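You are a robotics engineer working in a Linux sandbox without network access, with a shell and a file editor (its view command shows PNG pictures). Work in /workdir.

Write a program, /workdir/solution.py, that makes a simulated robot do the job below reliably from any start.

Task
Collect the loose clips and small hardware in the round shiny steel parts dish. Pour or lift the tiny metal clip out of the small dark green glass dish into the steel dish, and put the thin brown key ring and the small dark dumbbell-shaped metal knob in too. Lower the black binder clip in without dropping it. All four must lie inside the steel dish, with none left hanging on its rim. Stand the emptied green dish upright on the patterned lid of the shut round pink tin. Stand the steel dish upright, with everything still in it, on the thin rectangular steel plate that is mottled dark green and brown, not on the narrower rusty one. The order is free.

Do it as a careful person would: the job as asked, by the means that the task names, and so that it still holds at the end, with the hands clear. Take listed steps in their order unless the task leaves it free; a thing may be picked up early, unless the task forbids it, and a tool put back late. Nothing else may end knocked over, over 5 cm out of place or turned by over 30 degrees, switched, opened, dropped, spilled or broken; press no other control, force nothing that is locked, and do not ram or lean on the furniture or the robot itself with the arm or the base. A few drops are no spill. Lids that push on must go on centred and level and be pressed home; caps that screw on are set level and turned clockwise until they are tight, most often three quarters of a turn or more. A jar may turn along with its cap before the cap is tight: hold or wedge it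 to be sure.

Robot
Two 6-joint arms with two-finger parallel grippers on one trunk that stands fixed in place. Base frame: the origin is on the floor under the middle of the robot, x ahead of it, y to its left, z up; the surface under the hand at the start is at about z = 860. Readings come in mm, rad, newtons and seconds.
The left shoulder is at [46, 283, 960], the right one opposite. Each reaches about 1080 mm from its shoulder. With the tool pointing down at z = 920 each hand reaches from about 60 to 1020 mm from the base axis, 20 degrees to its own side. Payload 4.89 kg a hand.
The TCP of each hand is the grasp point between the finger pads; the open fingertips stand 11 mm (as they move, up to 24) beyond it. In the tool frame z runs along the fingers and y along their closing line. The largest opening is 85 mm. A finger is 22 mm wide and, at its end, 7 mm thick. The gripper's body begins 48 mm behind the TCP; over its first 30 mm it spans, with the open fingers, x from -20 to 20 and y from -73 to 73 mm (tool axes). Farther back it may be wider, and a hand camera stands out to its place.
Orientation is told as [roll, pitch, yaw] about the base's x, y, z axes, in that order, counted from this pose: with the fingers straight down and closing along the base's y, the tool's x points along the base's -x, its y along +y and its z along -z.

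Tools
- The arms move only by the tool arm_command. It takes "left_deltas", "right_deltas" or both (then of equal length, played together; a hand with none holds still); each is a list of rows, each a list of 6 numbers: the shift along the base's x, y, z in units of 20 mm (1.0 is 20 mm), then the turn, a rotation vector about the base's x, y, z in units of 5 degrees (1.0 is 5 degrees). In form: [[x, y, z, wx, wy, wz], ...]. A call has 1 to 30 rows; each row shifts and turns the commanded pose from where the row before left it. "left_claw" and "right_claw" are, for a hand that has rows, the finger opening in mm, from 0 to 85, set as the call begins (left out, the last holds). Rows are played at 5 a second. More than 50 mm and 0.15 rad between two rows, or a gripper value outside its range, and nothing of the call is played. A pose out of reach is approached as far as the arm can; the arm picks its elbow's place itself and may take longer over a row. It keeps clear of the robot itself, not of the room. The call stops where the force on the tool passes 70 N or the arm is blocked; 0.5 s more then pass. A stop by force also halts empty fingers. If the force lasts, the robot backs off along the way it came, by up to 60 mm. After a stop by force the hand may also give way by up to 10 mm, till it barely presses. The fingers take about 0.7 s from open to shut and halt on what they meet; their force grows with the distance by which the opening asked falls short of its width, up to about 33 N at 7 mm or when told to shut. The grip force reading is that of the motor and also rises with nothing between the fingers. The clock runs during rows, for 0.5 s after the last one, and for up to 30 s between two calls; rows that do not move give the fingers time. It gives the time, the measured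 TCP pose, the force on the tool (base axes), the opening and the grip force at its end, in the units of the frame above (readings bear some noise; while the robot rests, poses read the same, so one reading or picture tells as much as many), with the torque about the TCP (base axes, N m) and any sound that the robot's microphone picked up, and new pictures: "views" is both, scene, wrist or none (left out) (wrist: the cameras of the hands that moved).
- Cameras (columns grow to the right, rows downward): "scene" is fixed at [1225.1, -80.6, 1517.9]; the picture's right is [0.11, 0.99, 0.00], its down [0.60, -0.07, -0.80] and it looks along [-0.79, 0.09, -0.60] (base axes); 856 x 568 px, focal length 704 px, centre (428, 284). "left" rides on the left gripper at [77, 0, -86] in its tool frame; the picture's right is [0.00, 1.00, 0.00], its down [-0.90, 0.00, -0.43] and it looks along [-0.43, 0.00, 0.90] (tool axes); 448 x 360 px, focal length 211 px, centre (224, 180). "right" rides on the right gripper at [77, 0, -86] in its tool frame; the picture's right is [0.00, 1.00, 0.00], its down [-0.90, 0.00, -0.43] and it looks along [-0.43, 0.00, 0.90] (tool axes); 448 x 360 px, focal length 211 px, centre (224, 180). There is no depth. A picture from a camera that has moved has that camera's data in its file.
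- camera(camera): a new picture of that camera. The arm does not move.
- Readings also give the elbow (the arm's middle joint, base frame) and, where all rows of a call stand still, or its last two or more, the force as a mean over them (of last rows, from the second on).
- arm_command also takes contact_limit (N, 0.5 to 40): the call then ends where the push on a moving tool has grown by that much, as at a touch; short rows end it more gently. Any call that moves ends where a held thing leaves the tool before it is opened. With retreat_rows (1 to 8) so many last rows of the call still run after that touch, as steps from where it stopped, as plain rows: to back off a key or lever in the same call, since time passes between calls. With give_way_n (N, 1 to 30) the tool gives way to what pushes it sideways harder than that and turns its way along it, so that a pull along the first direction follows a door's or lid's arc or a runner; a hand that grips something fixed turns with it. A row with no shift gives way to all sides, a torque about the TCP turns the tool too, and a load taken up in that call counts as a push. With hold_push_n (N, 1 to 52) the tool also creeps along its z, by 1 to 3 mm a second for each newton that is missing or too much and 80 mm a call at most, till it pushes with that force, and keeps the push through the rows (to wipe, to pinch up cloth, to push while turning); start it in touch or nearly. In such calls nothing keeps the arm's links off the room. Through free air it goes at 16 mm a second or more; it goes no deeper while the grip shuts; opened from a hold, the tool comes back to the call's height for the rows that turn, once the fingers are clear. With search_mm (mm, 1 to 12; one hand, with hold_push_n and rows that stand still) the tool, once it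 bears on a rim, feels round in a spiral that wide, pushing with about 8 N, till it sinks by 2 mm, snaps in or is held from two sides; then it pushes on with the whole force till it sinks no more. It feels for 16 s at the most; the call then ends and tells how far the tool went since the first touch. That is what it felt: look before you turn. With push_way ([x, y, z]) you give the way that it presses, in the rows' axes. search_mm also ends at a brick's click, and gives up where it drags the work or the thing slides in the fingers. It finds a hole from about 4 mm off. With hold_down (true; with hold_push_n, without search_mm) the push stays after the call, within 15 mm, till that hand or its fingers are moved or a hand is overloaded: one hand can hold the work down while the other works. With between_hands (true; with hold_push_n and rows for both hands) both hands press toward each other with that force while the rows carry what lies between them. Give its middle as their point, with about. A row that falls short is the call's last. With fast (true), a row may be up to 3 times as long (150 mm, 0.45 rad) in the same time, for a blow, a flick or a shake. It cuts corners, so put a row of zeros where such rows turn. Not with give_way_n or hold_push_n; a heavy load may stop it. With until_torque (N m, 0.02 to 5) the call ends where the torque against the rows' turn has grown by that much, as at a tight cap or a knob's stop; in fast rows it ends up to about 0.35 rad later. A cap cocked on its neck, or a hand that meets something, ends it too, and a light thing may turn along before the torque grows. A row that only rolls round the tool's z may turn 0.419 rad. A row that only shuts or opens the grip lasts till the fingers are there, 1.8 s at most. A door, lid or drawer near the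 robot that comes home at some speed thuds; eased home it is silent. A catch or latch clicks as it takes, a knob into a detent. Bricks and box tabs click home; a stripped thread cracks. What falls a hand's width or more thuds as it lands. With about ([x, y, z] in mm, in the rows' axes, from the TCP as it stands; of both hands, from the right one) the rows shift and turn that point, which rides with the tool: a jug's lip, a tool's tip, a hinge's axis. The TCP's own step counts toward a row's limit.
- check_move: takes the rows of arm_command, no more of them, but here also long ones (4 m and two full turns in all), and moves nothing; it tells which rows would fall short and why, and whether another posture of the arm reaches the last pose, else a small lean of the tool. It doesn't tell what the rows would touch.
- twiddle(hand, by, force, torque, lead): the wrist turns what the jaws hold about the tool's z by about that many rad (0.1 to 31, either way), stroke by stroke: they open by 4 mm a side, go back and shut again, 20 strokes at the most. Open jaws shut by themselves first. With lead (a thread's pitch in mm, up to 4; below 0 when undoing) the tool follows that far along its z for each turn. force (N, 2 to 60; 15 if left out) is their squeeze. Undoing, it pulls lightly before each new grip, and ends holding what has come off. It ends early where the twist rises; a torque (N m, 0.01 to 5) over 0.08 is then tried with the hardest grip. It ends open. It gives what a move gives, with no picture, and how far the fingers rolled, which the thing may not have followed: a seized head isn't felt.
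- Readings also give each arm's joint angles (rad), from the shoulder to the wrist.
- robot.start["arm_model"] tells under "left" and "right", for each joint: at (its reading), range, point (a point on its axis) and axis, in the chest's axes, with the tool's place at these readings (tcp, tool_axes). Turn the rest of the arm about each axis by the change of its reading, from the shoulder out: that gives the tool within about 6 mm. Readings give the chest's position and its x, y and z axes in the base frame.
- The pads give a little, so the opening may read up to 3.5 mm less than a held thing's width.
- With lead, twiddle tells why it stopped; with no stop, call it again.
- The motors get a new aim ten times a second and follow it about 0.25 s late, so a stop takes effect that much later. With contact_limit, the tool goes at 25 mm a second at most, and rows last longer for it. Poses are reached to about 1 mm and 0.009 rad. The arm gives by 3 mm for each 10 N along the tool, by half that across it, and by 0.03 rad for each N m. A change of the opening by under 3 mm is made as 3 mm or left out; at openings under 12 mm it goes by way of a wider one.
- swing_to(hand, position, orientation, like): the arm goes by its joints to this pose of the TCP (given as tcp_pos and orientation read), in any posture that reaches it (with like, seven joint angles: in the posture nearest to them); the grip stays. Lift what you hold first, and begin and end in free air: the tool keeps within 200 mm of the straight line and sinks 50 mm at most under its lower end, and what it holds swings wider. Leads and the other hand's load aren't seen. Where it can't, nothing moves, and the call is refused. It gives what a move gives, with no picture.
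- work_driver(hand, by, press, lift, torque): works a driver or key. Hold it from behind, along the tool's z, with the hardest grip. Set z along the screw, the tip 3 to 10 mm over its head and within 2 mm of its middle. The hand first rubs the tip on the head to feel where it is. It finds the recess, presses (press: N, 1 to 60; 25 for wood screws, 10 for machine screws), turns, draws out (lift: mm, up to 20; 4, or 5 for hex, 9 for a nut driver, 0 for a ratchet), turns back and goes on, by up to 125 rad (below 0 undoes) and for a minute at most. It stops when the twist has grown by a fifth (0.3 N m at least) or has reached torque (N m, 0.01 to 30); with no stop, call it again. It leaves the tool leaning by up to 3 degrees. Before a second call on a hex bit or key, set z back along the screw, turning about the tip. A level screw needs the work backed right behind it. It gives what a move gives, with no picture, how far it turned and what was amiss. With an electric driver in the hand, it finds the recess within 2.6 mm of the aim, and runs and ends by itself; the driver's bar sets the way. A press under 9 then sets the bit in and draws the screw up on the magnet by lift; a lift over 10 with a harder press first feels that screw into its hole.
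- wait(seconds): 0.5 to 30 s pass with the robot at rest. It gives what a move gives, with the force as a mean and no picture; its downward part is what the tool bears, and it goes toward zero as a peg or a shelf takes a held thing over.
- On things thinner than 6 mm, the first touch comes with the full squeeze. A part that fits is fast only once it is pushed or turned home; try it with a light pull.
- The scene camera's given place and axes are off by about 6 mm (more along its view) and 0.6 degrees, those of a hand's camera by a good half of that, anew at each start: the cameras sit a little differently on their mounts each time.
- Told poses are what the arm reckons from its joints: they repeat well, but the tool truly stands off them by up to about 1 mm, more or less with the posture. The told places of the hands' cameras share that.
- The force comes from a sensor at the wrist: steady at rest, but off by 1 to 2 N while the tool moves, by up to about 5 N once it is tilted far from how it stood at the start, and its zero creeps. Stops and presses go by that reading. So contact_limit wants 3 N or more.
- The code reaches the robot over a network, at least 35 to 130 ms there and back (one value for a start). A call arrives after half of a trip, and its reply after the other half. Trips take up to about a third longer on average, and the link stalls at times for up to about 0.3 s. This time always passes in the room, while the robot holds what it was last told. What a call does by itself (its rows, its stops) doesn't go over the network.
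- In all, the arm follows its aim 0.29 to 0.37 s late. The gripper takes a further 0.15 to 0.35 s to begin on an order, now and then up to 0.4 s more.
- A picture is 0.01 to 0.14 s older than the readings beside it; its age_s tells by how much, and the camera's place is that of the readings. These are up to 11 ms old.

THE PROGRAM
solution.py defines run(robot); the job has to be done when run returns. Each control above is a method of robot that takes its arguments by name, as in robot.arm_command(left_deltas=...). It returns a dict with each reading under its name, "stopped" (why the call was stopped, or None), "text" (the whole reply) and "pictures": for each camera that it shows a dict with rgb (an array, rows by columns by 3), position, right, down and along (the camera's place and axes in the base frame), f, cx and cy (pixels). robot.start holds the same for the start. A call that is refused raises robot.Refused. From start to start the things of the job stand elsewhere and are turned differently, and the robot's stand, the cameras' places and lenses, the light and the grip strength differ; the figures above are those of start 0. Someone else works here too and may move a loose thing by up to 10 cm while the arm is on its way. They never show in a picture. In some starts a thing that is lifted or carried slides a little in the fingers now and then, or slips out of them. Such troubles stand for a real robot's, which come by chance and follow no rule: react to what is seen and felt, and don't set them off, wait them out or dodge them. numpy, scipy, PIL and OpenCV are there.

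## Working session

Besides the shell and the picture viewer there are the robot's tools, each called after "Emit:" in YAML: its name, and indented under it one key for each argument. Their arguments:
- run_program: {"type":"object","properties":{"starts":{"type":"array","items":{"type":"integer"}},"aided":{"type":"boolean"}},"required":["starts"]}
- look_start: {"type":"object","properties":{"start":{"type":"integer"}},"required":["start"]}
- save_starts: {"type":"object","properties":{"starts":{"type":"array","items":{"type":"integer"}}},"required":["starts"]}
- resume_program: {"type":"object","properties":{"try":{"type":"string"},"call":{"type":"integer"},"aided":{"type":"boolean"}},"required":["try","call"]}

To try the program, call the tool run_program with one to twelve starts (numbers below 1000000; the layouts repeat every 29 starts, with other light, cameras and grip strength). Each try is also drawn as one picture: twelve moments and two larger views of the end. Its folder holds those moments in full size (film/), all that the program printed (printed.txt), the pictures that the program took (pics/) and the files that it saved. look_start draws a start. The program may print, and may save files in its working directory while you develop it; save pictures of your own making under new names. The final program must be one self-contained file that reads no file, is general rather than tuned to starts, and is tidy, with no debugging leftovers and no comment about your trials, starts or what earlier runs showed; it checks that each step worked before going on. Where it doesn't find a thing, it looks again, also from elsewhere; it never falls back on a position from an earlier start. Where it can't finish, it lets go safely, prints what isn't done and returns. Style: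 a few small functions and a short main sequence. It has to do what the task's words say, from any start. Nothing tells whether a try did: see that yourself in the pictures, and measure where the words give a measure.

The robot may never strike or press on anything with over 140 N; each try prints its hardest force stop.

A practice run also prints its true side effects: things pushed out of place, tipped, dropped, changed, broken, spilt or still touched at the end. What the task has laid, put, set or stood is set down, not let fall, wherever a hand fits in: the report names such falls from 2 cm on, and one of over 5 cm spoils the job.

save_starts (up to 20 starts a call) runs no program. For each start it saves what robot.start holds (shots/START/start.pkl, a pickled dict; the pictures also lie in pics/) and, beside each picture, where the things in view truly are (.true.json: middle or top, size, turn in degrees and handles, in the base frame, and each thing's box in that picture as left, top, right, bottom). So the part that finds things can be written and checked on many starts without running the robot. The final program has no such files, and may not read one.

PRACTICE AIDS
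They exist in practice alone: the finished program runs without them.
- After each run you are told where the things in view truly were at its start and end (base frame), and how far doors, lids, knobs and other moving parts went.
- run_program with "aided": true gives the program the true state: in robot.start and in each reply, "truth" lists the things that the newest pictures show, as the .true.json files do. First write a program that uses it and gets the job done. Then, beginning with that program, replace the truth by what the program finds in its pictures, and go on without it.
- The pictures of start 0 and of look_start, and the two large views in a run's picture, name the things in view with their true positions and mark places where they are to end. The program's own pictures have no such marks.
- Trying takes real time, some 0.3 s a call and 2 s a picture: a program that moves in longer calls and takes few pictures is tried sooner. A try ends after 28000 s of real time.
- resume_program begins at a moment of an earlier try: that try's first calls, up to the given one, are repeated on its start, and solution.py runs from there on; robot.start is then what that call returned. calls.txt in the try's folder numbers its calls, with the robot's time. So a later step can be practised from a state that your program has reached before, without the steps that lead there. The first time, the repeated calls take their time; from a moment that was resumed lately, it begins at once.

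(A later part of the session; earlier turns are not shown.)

Emit:
run_program:
  starts: [80,56,57,58]
  aided: true

```text
start 80: the program ran to its end; ended at 1434 s after 680 calls; force stops 0; side effects: binder clip was dropped, not set down; picture: runs/013_start80/film.png
truly, at the start (base frame, mm): binder clip middle [668.0, -270.0, 871.0], turned -158.0 degrees; steel parts dish middle [542.0, -89.0, 881.0], turned -18.0 degrees; metal clip middle [600.0, 200.0, 868.0], turned 90.0 degrees; key ring middle [518.0, -230.0, 864.0], turned 52.0 degrees; metal knob middle [766.0, 151.0, 871.0], turned 90.0 degrees; dark green dish middle [600.0, 200.0, 866.0], turned 90.0 degrees; tin lid middle [732.0, 323.0, 876.0], turned 90.0 degrees; green steel plate middle [704.0, -276.0, 861.0], turned -169.0 degrees; clip handle middle [663.0, -259.0, 873.0], turned to -0.0 degrees (shut 0.0, open 32.0); clip jaw middle [597.0, 197.0, 872.0], turned to -0.0 degrees (shut 0.0, open 25.0); scale pan middle [745.0, 25.0, 972.0], slid to 0.0 (shut 0.0, open 20.0); round tin middle [732.0, 323.0, 869.0], turned 90.0 degrees; hinge leaf middle [700.0, -452.0, 862.0], turned 98.0 degrees; black power test lead middle [679.0, 482.0, 883.0]; round steel block middle [742.0, 101.0, 877.0], turned 90.0 degrees; long bolt middle [761.0, -87.0, 868.0], turned 90.0 degrees
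truly, at the end (base frame, mm): binder clip middle [726.0, -124.0, 869.0], turned -103.0 degrees; steel parts dish middle [577.0, -216.0, 883.0], turned -20.0 degrees; metal clip middle [630.0, -139.0, 864.0], turned 100.0 degrees; key ring middle [511.0, -240.0, 865.0], turned 36.0 degrees; metal knob middle [602.0, -240.0, 886.0], turned 88.0 degrees; dark green dish middle [600.0, 200.0, 866.0], turned 90.0 degrees; tin lid middle [732.0, 323.0, 876.0], turned 90.0 degrees; green steel plate middle [704.0, -276.0, 861.0], turned -169.0 degrees; red test plug middle [655.0, 645.0, 963.0], turned 90.0 degrees; black power test lead middle [679.0, 482.0, 883.0]; hinge leaf middle [688.0, -488.0, 862.0], turned 76.0 degrees; figure-eight plug middle [700.0, -600.0, 897.0], turned 90.0 degrees; hinge leaf middle [700.0, -452.0, 862.0], turned 98.0 degrees; hinge leaf middle [701.0, -524.0, 862.0], turned 110.0 degrees; supply switch middle [719.0, 616.0, 908.0], turned to -12.0 degrees (shut -12.0, open 12.0); 12 volt supply middle [685.0, 684.0, 905.0], turned 0.0 degrees
truly, parts that move: clip handle turns from 0 (shut) to 32 (open) degrees: -0 at the start, -0 to -0 on the way, -0 at the end; clip jaw turns from 0 (shut) to 25 (open) degrees: -0 at the start, -0 to -0 on the way, -0 at the end; scale pan slides from 0 (shut) to 20 (open) mm: 0 at the start, 0 to 6.5 on the way, 0 at the end; supply switch turns from -12 (shut) to 12 (open) degrees: -12 at the start, -12 to -12 on the way, -12 at the end; home key slides from 0 (shut) to 1 (open) mm: -0 at the start, -0 to -0 on the way, -0 at the end; scale pointer slides from -2 (shut) to 66 (open) mm: 0 at the start, 0 to 0 on the way, 0 at the end; up key slides from 0 (shut) to 1 (open) mm: -0 at the start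, -0 to -0 on the way, -0 at the end; right key slides from 0 (shut) to 1 (open) mm: -0 at the start, -0 to -0 on the way, -0 at the end
132 Could not put the binder clip in the steel dish: it did not come to rest in the steel dish
136 Could not put the binder clip in the steel dish: it slipped out of the fingers
276 Could not put the binder clip in the steel dish: the binder clip was not found
400 Could not put the binder clip in the steel dish: the binder clip was not found
604 Could not put the key ring in the steel dish: the key ring was not found
814 Could not put the key ring in the steel dish: the key ring was not found
1024 Could not put the key ring in the steel dish: the key ring was not found
1230 Could not put the key ring in the steel dish: the key ring was not found
1266 Could not put the metal clip in the steel dish: it slipped out of the fingers
1308 Could not put the metal clip in the steel dish: the fingers did not shut on it
1328 Could not put the metal clip in the steel dish: the fingers did not shut on it
1348 Could not put the metal clip in the steel dish: the fingers did not shut on it
1385 Could not put the knob in the steel dish: it slipped out of the fingers
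1434 Not done: put the binder clip in the steel dish; put the key ring in the steel dish; put the metal clip in the steel dish; stand the green dish on the tin; stand the steel dish on the plate

start 56: the program ran to its end; ended at 816 s after 505 calls; force stops 0; side effects: none; picture: runs/013_start56/film.png
truly, at the start (base frame, mm): binder clip middle [564.0, -356.0, 871.0], turned -95.0 degrees; steel parts dish middle [378.0, 4.0, 881.0], turned 113.0 degrees; metal clip middle [550.0, 200.0, 868.0], turned 90.0 degrees; key ring middle [301.0, -162.0, 864.0], turned 43.0 degrees; metal knob middle [716.0, 151.0, 871.0], turned 90.0 degrees; dark green dish middle [550.0, 200.0, 866.0], turned 90.0 degrees; tin lid middle [682.0, 323.0, 876.0], turned 90.0 degrees; green steel plate middle [586.0, -327.0, 861.0], turned -107.0 degrees; clip handle middle [552.0, -355.0, 873.0], turned to -0.0 degrees (shut 0.0, open 32.0); scale pan middle [695.0, 25.0, 972.0], slid to 0.0 (shut 0.0, open 20.0); gasket eye middle [757.0, -126.0, 871.0], turned 88.0 degrees; long bolt middle [711.0, -87.0, 868.0], turned 90.0 degrees; clip jaw middle [547.0, 197.0, 872.0], turned to -0.0 degrees (shut 0.0, open 25.0); thin white lead middle [777.0, -106.0, 868.0]; thin white lead middle [780.0, -105.0, 868.0]; white lead splitter middle [827.0, -187.0, 870.0], turned -73.0 degrees
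truly, at the end (base frame, mm): binder clip middle [402.0, -64.0, 869.0], turned -65.0 degrees; steel parts dish middle [365.0, 22.0, 881.0], turned 106.0 degrees; metal clip middle [422.0, 76.0, 863.0], turned 87.0 degrees; key ring middle [310.0, -62.0, 864.0], turned 23.0 degrees; metal knob middle [452.0, 31.0, 871.0], turned 88.0 degrees; dark green dish middle [550.0, 200.0, 866.0], turned 90.0 degrees; tin lid middle [682.0, 323.0, 876.0], turned 90.0 degrees; green steel plate middle [586.0, -327.0, 861.0], turned -106.0 degrees; black power test lead middle [629.0, 482.0, 883.0]; hinge leaf middle [638.0, -488.0, 862.0], turned 76.0 degrees; figure-eight plug middle [650.0, -600.0, 897.0], turned 90.0 degrees; hinge leaf middle [650.0, -452.0, 862.0], turned 98.0 degrees; hinge leaf middle [651.0, -524.0, 862.0], turned 110.0 degrees; mains plug middle [583.0, -790.0, 930.0], turned 90.0 degrees; round tin middle [682.0, 323.0, 869.0], turned 90.0 degrees
truly, parts that move: clip handle turns from 0 (shut) to 32 (open) degrees: -0 at the start, -0 to -0 on the way, -0 at the end; scale pan slides from 0 (shut) to 20 (open) mm: 0 at the start, 0 to 0 on the way, 0 at the end; clip jaw turns from 0 (shut) to 25 (open) degrees: -0 at the start, -0 to -0 on the way, -0 at the end; supply switch turns from -12 (shut) to 12 (open) degrees: -12 at the start, -12 to -12 on the way, -12 at the end; up key slides from 0 (shut) to 1 (open) mm: -0 at the start, -0 to -0 on the way, -0 at the end; preset store key slides from 0 (shut) to 1 (open) mm: -0 at the start, -0 to -0 on the way, -0 at the end; right key slides from 0 (shut) to 1 (open) mm: -0 at the start, -0 to -0 on the way, -0 at the end; left key slides from 0 (shut) to 1 (open) mm: -0 at the start, -0 to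 -0 on the way, -0 at the end
182 Could not put the key ring in the steel dish: it slipped out of the fingers
202 Could not put the key ring in the steel dish: the fingers did not come down beside it
222 Could not put the key ring in the steel dish: the fingers did not come down beside it
241 Could not put the key ring in the steel dish: the fingers did not come down beside it
274 Could not put the metal clip in the steel dish: it slipped out of the fingers
309 Could not put the metal clip in the steel dish: the metal clip was not found
338 Could not put the metal clip in the steel dish: the fingers did not come down beside it
354 Could not put the metal clip in the steel dish: the fingers did not come down beside it
392 Could not put the knob in the steel dish: it slipped out of the fingers
532 Could not put the knob in the steel dish: the knob was not found
673 Could not put the knob in the steel dish: the knob was not found
812 Could not put the knob in the steel dish: the knob was not found
816 Not done: put the key ring in the steel dish; put the metal clip in the steel dish; put the knob in the steel dish; stand the green dish on the tin; stand the steel dish on the plate

start 57: the program ran to its end; ended at 813 s after 574 calls; force stops 0; side effects: parts dish tipped; parts dish on the floor; parts dish is still touched; picture: runs/013_start57/film.png
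truly, at the start (base frame, mm): binder clip middle [701.0, -425.0, 871.0], turned 19.0 degrees; steel parts dish middle [343.0, 126.0, 881.0], turned -175.0 degrees; metal clip middle [550.0, 150.0, 868.0], turned 90.0 degrees; key ring middle [518.0, -400.0, 864.0], turned -167.0 degrees; metal knob middle [716.0, 101.0, 871.0], turned 90.0 degrees; dark green dish middle [550.0, 150.0, 866.0], turned 90.0 degrees; tin lid middle [682.0, 273.0, 876.0], turned 90.0 degrees; green steel plate middle [665.0, -417.0, 861.0], turned 8.0 degrees; round tin middle [682.0, 273.0, 869.0], turned 90.0 degrees; clip jaw middle [547.0, 147.0, 872.0], turned to -0.0 degrees (shut 0.0, open 25.0); black power test lead middle [629.0, 432.0, 883.0]; scale pan middle [695.0, -25.0, 972.0], slid to 0.0 (shut 0.0, open 20.0); long bolt middle [711.0, -137.0, 868.0], turned 90.0 degrees; round steel block middle [692.0, 51.0, 877.0], turned 90.0 degrees; wrapped cable hank middle [779.0, 175.0, 882.0], turned 90.0 degrees; gasket eye middle [757.0, -176.0, 871.0], turned 88.0 degrees
truly, at the end (base frame, mm): steel parts dish middle [166.0, 106.0, 112.0], turned -15.0 degrees; metal clip middle [438.0, 132.0, 865.0], turned 174.0 degrees; metal knob middle [716.0, 101.0, 871.0], turned 90.0 degrees; dark green dish middle [547.0, 149.0, 866.0], turned 88.0 degrees; tin lid middle [682.0, 273.0, 876.0], turned 90.0 degrees; green steel plate middle [665.0, -417.0, 861.0], turned 8.0 degrees; red test plug middle [605.0, 595.0, 963.0], turned 90.0 degrees; black power test lead middle [629.0, 432.0, 883.0]; hinge leaf middle [638.0, -538.0, 862.0], turned 76.0 degrees; 12 volt supply middle [635.0, 634.0, 905.0], turned 0.0 degrees; supply switch middle [669.0, 566.0, 908.0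], turned to -12.0 degrees (shut -12.0, open 12.0); hinge leaf middle [650.0, -502.0, 862.0], turned 98.0 degrees; hinge leaf middle [651.0, -574.0, 862.0], turned 110.0 degrees; figure-eight plug middle [650.0, -650.0, 897.0], turned 90.0 degrees; clip jaw middle [441.0, 134.0, 861.0], turned to -0.0 degrees (shut 0.0, open 25.0)
truly, parts that move: clip jaw turns from 0 (shut) to 25 (open) degrees: -0 at the start, -0 to -0 on the way, -0 at the end; scale pan slides from 0 (shut) to 20 (open) mm: 0 at the start, 0 to 0 on the way, 0 at the end; supply switch turns from -12 (shut) to 12 (open) degrees: -12 at the start, -12 to -12 on the way, -12 at the end; clip handle turns from 0 (shut) to 32 (open) degrees: -0 at the start, -0 to -0 on the way, -0 at the end; home key slides from 0 (shut) to 1 (open) mm: -0 at the start, -0 to -0 on the way, -0 at the end; record button slides from 0 (shut) to 2 (open) mm: -0 at the start, -0 to -0 on the way, -0 at the end; recorder switch turns from -12 (shut) to 12 (open) degrees: -12 at the start, -12 to -12 on the way, -12 at the end; blue up key slides from 0 (shut) to 1 (open) mm: -0 at the start, -0 to -0 on the way, -0 at the end
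115 Could not put the binder clip in the steel dish: it slipped out of the fingers
252 Could not put the metal clip in the steel dish: it slipped out of the fingers
279 Could not put the metal clip in the steel dish: the steel dish is out of sight
366 Could not put the metal clip in the steel dish: the steel dish was not found
461 Could not put the metal clip in the steel dish: the steel dish was not found
534 Could not put the knob in the steel dish: the steel dish was not found
635 Could not put the knob in the steel dish: the steel dish was not found
724 Could not put the knob in the steel dish: the steel dish was not found
809 Could not put the knob in the steel dish: the steel dish was not found
813 Not done: put the metal clip in the steel dish; put the knob in the steel dish; stand the green dish on the tin; stand the steel dish on the plate

start 58: the program ran to its end; ended at 542 s after 298 calls; force stops 0; side effects: none; picture: runs/013_start58/film.png
truly, at the start (base frame, mm): binder clip middle [682.0, -239.0, 871.0], turned 73.0 degrees; steel parts dish middle [340.0, -30.0, 881.0], turned -106.0 degrees; metal clip middle [550.0, 200.0, 868.0], turned 90.0 degrees; key ring middle [511.0, -279.0, 864.0], turned -36.0 degrees; metal knob middle [716.0, 151.0, 871.0], turned 90.0 degrees; dark green dish middle [550.0, 200.0, 866.0], turned 90.0 degrees; tin lid middle [682.0, 323.0, 876.0], turned 90.0 degrees; green steel plate middle [654.0, -263.0, 861.0], turned 62.0 degrees; clip jaw middle [547.0, 197.0, 872.0], turned to -0.0 degrees (shut 0.0, open 25.0); round tin middle [682.0, 323.0, 869.0], turned 90.0 degrees; black power test lead middle [629.0, 482.0, 883.0]; scale pan middle [695.0, 25.0, 972.0], slid to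 0.0 (shut 0.0, open 20.0); round steel block middle [692.0, 101.0, 877.0], turned 90.0 degrees; clip handle middle [693.0, -243.0, 873.0], turned to -0.0 degrees (shut 0.0, open 32.0); wrapped cable hank middle [779.0, 225.0, 882.0], turned 90.0 degrees; spring scale middle [716.0, 23.0, 904.0], turned 84.0 degrees
truly, at the end (base frame, mm): binder clip middle [659.0, -238.0, 885.0], turned 8.0 degrees; steel parts dish middle [651.0, -264.0, 883.0], turned -100.0 degrees; metal clip middle [651.0, -286.0, 879.0], turned 56.0 degrees; key ring middle [616.0, -273.0, 880.0], turned 100.0 degrees; metal knob middle [674.0, -280.0, 887.0], turned 96.0 degrees; dark green dish middle [619.0, 272.0, 876.0], turned 75.0 degrees; tin lid middle [684.0, 324.0, 876.0], turned 90.0 degrees; green steel plate middle [654.0, -263.0, 861.0], turned 62.0 degrees; red test plug middle [605.0, 645.0, 963.0], turned 90.0 degrees; black power test lead middle [629.0, 482.0, 883.0]; hinge leaf middle [638.0, -488.0, 862.0], turned 76.0 degrees; figure-eight plug middle [650.0, -600.0, 897.0], turned 90.0 degrees; hinge leaf middle [650.0, -452.0, 862.0], turned 98.0 degrees; hinge leaf middle [651.0, -524.0, 862.0], turned 110.0 degrees; supply switch middle [669.0, 616.0, 908.0], turned to -12.0 degrees (shut -12.0, open 12.0); 12 volt supply middle [635.0, 684.0, 905.0], turned 0.0 degrees
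truly, parts that move: clip jaw turns from 0 (shut) to 25 (open) degrees: -0 at the start, -0 to -0 on the way, -0 at the end; scale pan slides from 0 (shut) to 20 (open) mm: 0 at the start, 0 to 0 on the way, 0 at the end; clip handle turns from 0 (shut) to 32 (open) degrees: -0 at the start, -0 to -0 on the way, -0 at the end; supply switch turns from -12 (shut) to 12 (open) degrees: -12 at the start, -12 to -12 on the way, -12 at the end; home key slides from 0 (shut) to 1 (open) mm: -0 at the start, -0 to -0 on the way, -0 at the end; preset store key slides from 0 (shut) to 1 (open) mm: -0 at the start, -0 to -0 on the way, -0 at the end
103 Could not put the binder clip in the steel dish: it slipped out of the fingers
194 Could not put the key ring in the steel dish: it slipped out of the fingers
258 Could not put the metal clip in the steel dish: it slipped out of the fingers
346 Could not put the knob in the steel dish: it slipped out of the fingers
419 Could not stand the green dish on the tin: it slipped out of the fingers
434 Could not stand the green dish on the tin: the fingers did not come down over its wall
445 Could not stand the green dish on the tin: the fingers did not come down over its wall
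456 Could not stand the green dish on the tin: the fingers did not come down over its wall
487 Could not stand the steel dish on the plate: it slipped out of the fingers
542 Not done: stand the green dish on the tin
```

```bash
cd /workdir/runs; show(){ grep -v ' r 190 ' $1/log.txt | sed 's/ T \[[^]]*\]//; s/ [0-9.]*s pic/ pic/; s/claw None//' | cut -c1-150 | awk -v a=$2 -v b=$3 '$1>=a && $1<=b'; }; echo == 57; show 013_start57 108 280; echo == 80; show 013_start80 95 145
```

```text
== 57
 111.4 DROP at 0.87 [401.7  65.4 928.8]
 113.1   call 61 right [402.   64.8 928.7] open 60.8 F [-0.4, 0.2, -0.1] claw 60.5 
 115.3   call 62 right [402.   64.8 928.7] open 0.0 F [-0.6, 0.0, -0.1] claw 0 
 115.3 !! Could not put the binder clip in the steel dish: it slipped out of the fingers
 122.9   locate steel dish r 100 at [344. 127.] -> 0.71 [343.5 125.5] 0 | true [343.0, 126.0, 881.0] -175.0 pic 22
 124.2   locate binder clip r 100 at [402.  65.] -> 0.81 [387.   15.3] 320 | true [399.0, 6.0, 869.0] 54.0 pic 23
 126.2   locate binder clip r 100 at [387.  15.] -> 0.75 [387.   13.8] 328 | true [399.0, 6.0, 869.0] 54.0 pic 24
 130.5   call 72 left [ 387.    13.6 1030. ] open 64.2 F [0.3, 0.2, 0.1] claw 64 
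 136.5   call 75 left [386.8  13.9 877.8] open 64.2 F [-0.2, 0.3, 0.9]  touch
 139.6   call 77 left [387.2  14.  882.6] open 50.2 F [-0.5, 0.5, 2.6] claw 0 
 146.0   locate steel dish r 120 at [344. 126.] -> 0.62 [342.  125.5] 0 | true [343.0, 126.0, 881.0] -175.0 pic 25
 149.4   call 83 left [355.5 138.7 899.1] open 50.2 F [-0.2, -0.6, 0.2]  touch
 150.8   call 84 left [355.5 138.8 899.2] open 58.1 F [0.0, -0.1, 0.5] claw 58 
 152.3   not_bare True
 152.3 STEP put the key ring in the steel dish
 157.0   locate steel dish r 100 at [342. 126.] -> 0.73 [343.5 125.5] 0 | true [343.0, 126.0, 881.0] -175.0 pic 27
 191.7   locate key ring r 100 at [ 494. -404.] -> 0.64 [ 493.5 -402.5] 192 | true [518.0, -400.0, 864.0] -167.0 pic 28
 197.1   call 94 right [ 493.9 -402.4 1029.5] open 25.8 F [-0.4, 0.3, -0.2] claw 26 
 203.0   call 97 right [ 492.9 -402.   883.8] open 25.8 F [0.4, 0.8, 1.0]  touch
 205.7   call 99 right [ 492.9 -402.2  884.9] open 8.0 F [0.3, 1.0, 0.5] claw 0 
 215.3 DROP at 0.94 [323.1 116.3 931.6]
 217.0   call 103 right [323.1 116.2 931.6] open 17.9 F [-0.9, 0.7, 0.1] claw 18.0 
 218.7   call 104 right [323.1 116.2 931.7] open 0.0 F [-0.8, 0.8, -0.2] claw 0 
 226.3   locate key ring r 100 at [323. 116.] -> 0.23 [281.1  56.2] 64 | true [345.0, 117.0, 881.0] -173.0 pic 29
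 226.3 STEP put the metal clip in the steel dish
 228.8   locate steel dish r 100 at [344. 126.] -> 0.74 [343.5 125.5] 0 | true [343.0, 126.0, 881.0] -175.0 pic 30
 231.1   locate green dish r 100 at [549. 150.] -> 0.78 [549.  149.5] 0 | true [550.0, 150.0, 866.0] 90.0 pic 31
 232.1   locate metal clip r 100 at [549. 150.] -> 0.87 [547.5 148. ] 132 | true [550.0, 150.0, 868.0] 90.0 pic 32
 236.2   call 116 left [ 547.3  147.3 1029.5] open 30.4 F [0.1, -0.1, 0.1] claw 30 
 241.8   call 119 left [547.  147.3 888.6] open 30.4 F [0.0, 0.2, 0.8]  touch
 244.4   call 121 left [546.9 147.2 891.9] open 8.4 F [-0.2, -0.2, 0.3] claw 0 
 248.6 DROP at 0.47 [449.7 127.6 935.1]
 250.3   call 125 left [449.7 127.6 935.1] open 17.9 F [-0.1, 0.1, -0.2] claw 18.4 
 252.1   call 126 left [449.7 127.6 935.1] open 0.0 F [0.3, 0.1, 0.1] claw 0 
 252.1 !! Could not put the metal clip in the steel dish: it slipped out of the fingers
 255.7   locate steel dish r 100 at [344. 126.] -> 0.73 [343.5 125.5] 0 | true [343.0, 126.0, 881.0] -175.0 pic 33
 257.1   locate metal clip r 100 at [450. 128.] -> 0.75 [533.7 177.1] 30 | true [438.0, 132.0, 865.0] 174.0 pic 34
 258.7   locate metal clip r 100 at [534. 177.] -> 0.57 [581.7 153.1] 90 | true [438.0, 132.0, 865.0] 174.0 pic 35
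 260.1   locate metal clip r 100 at [582. 153.] -> 0.73 [575.7 162.1] 114 | true [438.0, 132.0, 865.0] 174.0 pic 36
 265.6   call 137 left [ 576.6  161.7 1030.2] open 30.0 F [0.0, 0.0, -0.2] claw 30 
 270.9   call 140 left [576.4 161.9 888.5] open 30.0 F [-0.3, -0.2, 1.2]  touch
 273.5   call 142 left [576.3 161.7 891.8] open 8.0 F [-0.4, 0.2, 0.8] claw 0 
 279.3   SOUND ['heard: thud, thud, thud']
 279.3   locate steel dish r 120 at [344. 126.] -> 0.23 [279.  134.5] 0 | true [169.0, 100.0, 112.0] -10.0 pic 37
 279.3 !! Could not put the metal clip in the steel dish: the steel dish is out of sight
== 80
  96.3   call 55 right [ 664.9 -259.9  884. ] open 50.0 F [0.3, -0.5, 2.5] claw 0 
 101.4 DROP at 0.78 [ 579.4 -115.9  929.8]
 103.1   call 59 right [ 579.4 -116.   929.9] open 60.3 F [1.1, -0.4, 1.1] claw 60.0 
 105.4   call 60 right [ 579.2 -116.1  930.6] open 23.3 F [1.0, -0.7, 2.7] claw 0 
 112.2   locate steel dish r 120 at [543. -88.] -> 0.60 [543. -88.] 0 | true [542.0, -89.0, 881.0] -18.0 pic 22
 113.3   call 64 right [554.4 -73.7 930.1] open 23.3 F [0.4, -0.3, 0.6]  touch
 115.1   locate steel dish r 120 at [543. -88.] -> 0.61 [543. -88.] 0 | true [542.0, -89.0, 881.0] -18.0 pic 23
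 116.3   call 68 right [555.  -75.1 930. ] open 23.3 F [0.4, -0.1, 1.4]  touch
 118.1   locate steel dish r 120 at [543. -88.] -> 0.60 [543. -88.] 0 | true [542.0, -89.0, 881.0] -18.0 pic 24
 119.3   call 72 right [555.1 -75.  929.9] open 23.3 F [0.9, -0.3, 1.0]  touch
 121.1   locate steel dish r 120 at [543. -88.] -> 0.56 [541.5 -88. ] 0 | true [542.0, -89.0, 881.0] -18.0 pic 25
 122.2   call 76 right [548.7 -71.7 929.7] open 23.3 F [0.1, -0.3, 1.5]  touch
 124.0   locate steel dish r 120 at [542. -88.] -> 0.65 [543. -88.] 0 | true [542.0, -89.0, 881.0] -18.0 pic 26
 125.2   call 80 right [558.  -80.7 929.8] open 23.3 F [0.4, -0.3, 1.1]  touch
 127.2   locate steel dish r 120 at [543. -88.] -> 0.67 [541.5 -88. ] 0 | true [542.0, -89.0, 881.0] -18.0 pic 27
 128.3   call 84 right [ 531.2 -100.8  929.7] open 23.3 F [1.4, -0.3, 1.1]  touch
 130.3   locate steel dish r 120 at [542. -88.] -> 0.60 [543. -88.] 0 | true [542.0, -89.0, 881.0] -18.0 pic 28
 131.5   call 88 right [552.9 -74.9 929.4] open 23.3 F [1.4, 0.0, 1.6]  touch
 132.4 !! Could not put the binder clip in the steel dish: it did not come to rest in the steel dish
 136.0 !! Could not put the binder clip in the steel dish: it slipped out of the fingers
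 140.7   locate steel dish r 100 at [543. -88.] -> 0.19 [625.5 -44.5] 0 | true [577.0, -216.0, 883.0] -20.0 pic 29
 142.1   locate steel dish r 100 at [453. -88.] -> 0.29 [528. -46.] 0 | true [577.0, -216.0, 883.0] -20.0 pic 30
```

View /workdir/runs/013_start57/film.png

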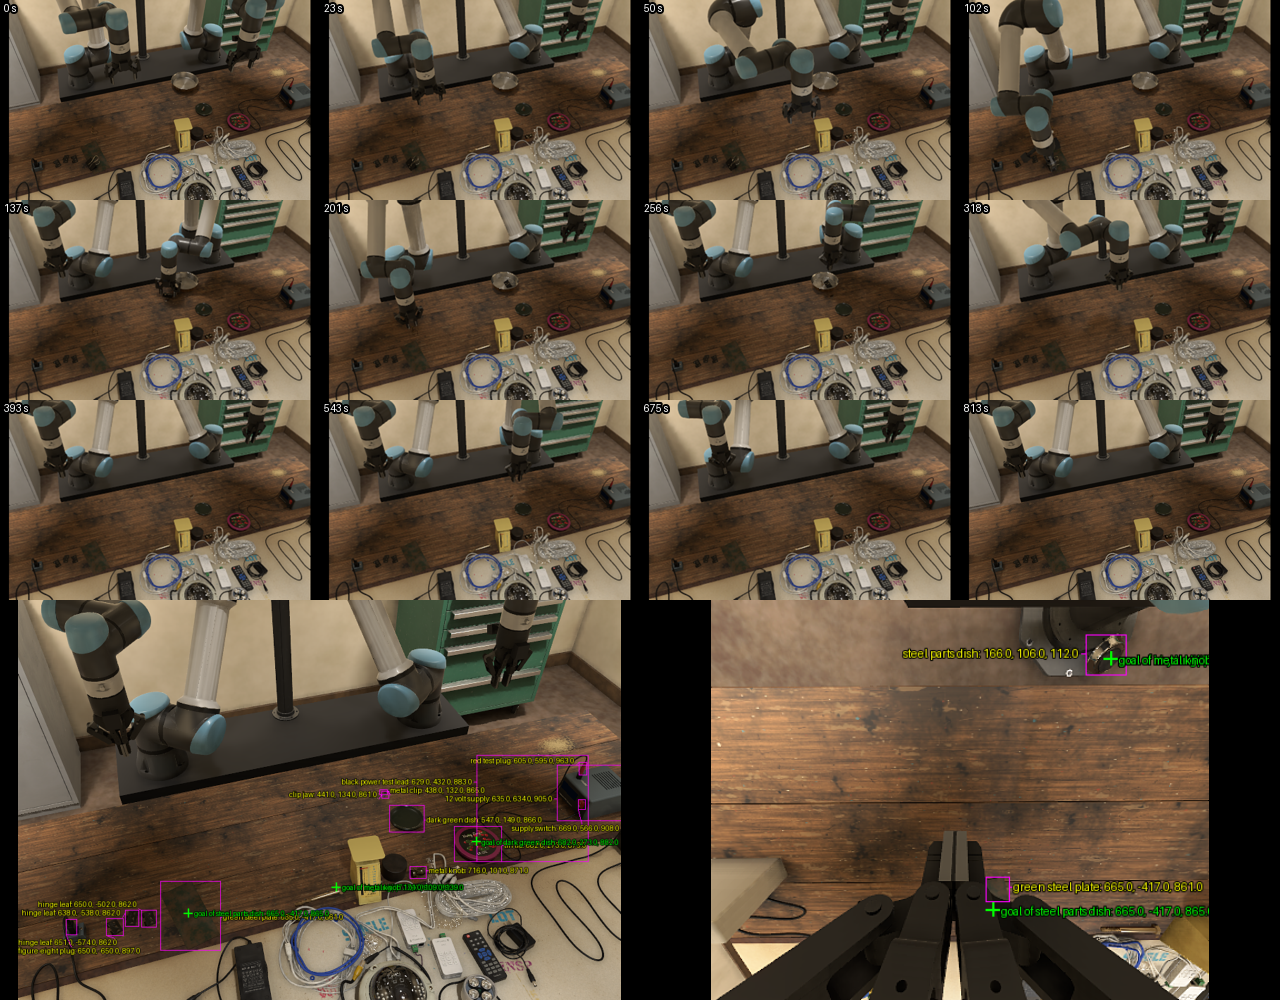

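```bash
cd /workdir/dev; cat sol.py harness.py > ../solution.py
```

```text
(no output)
```

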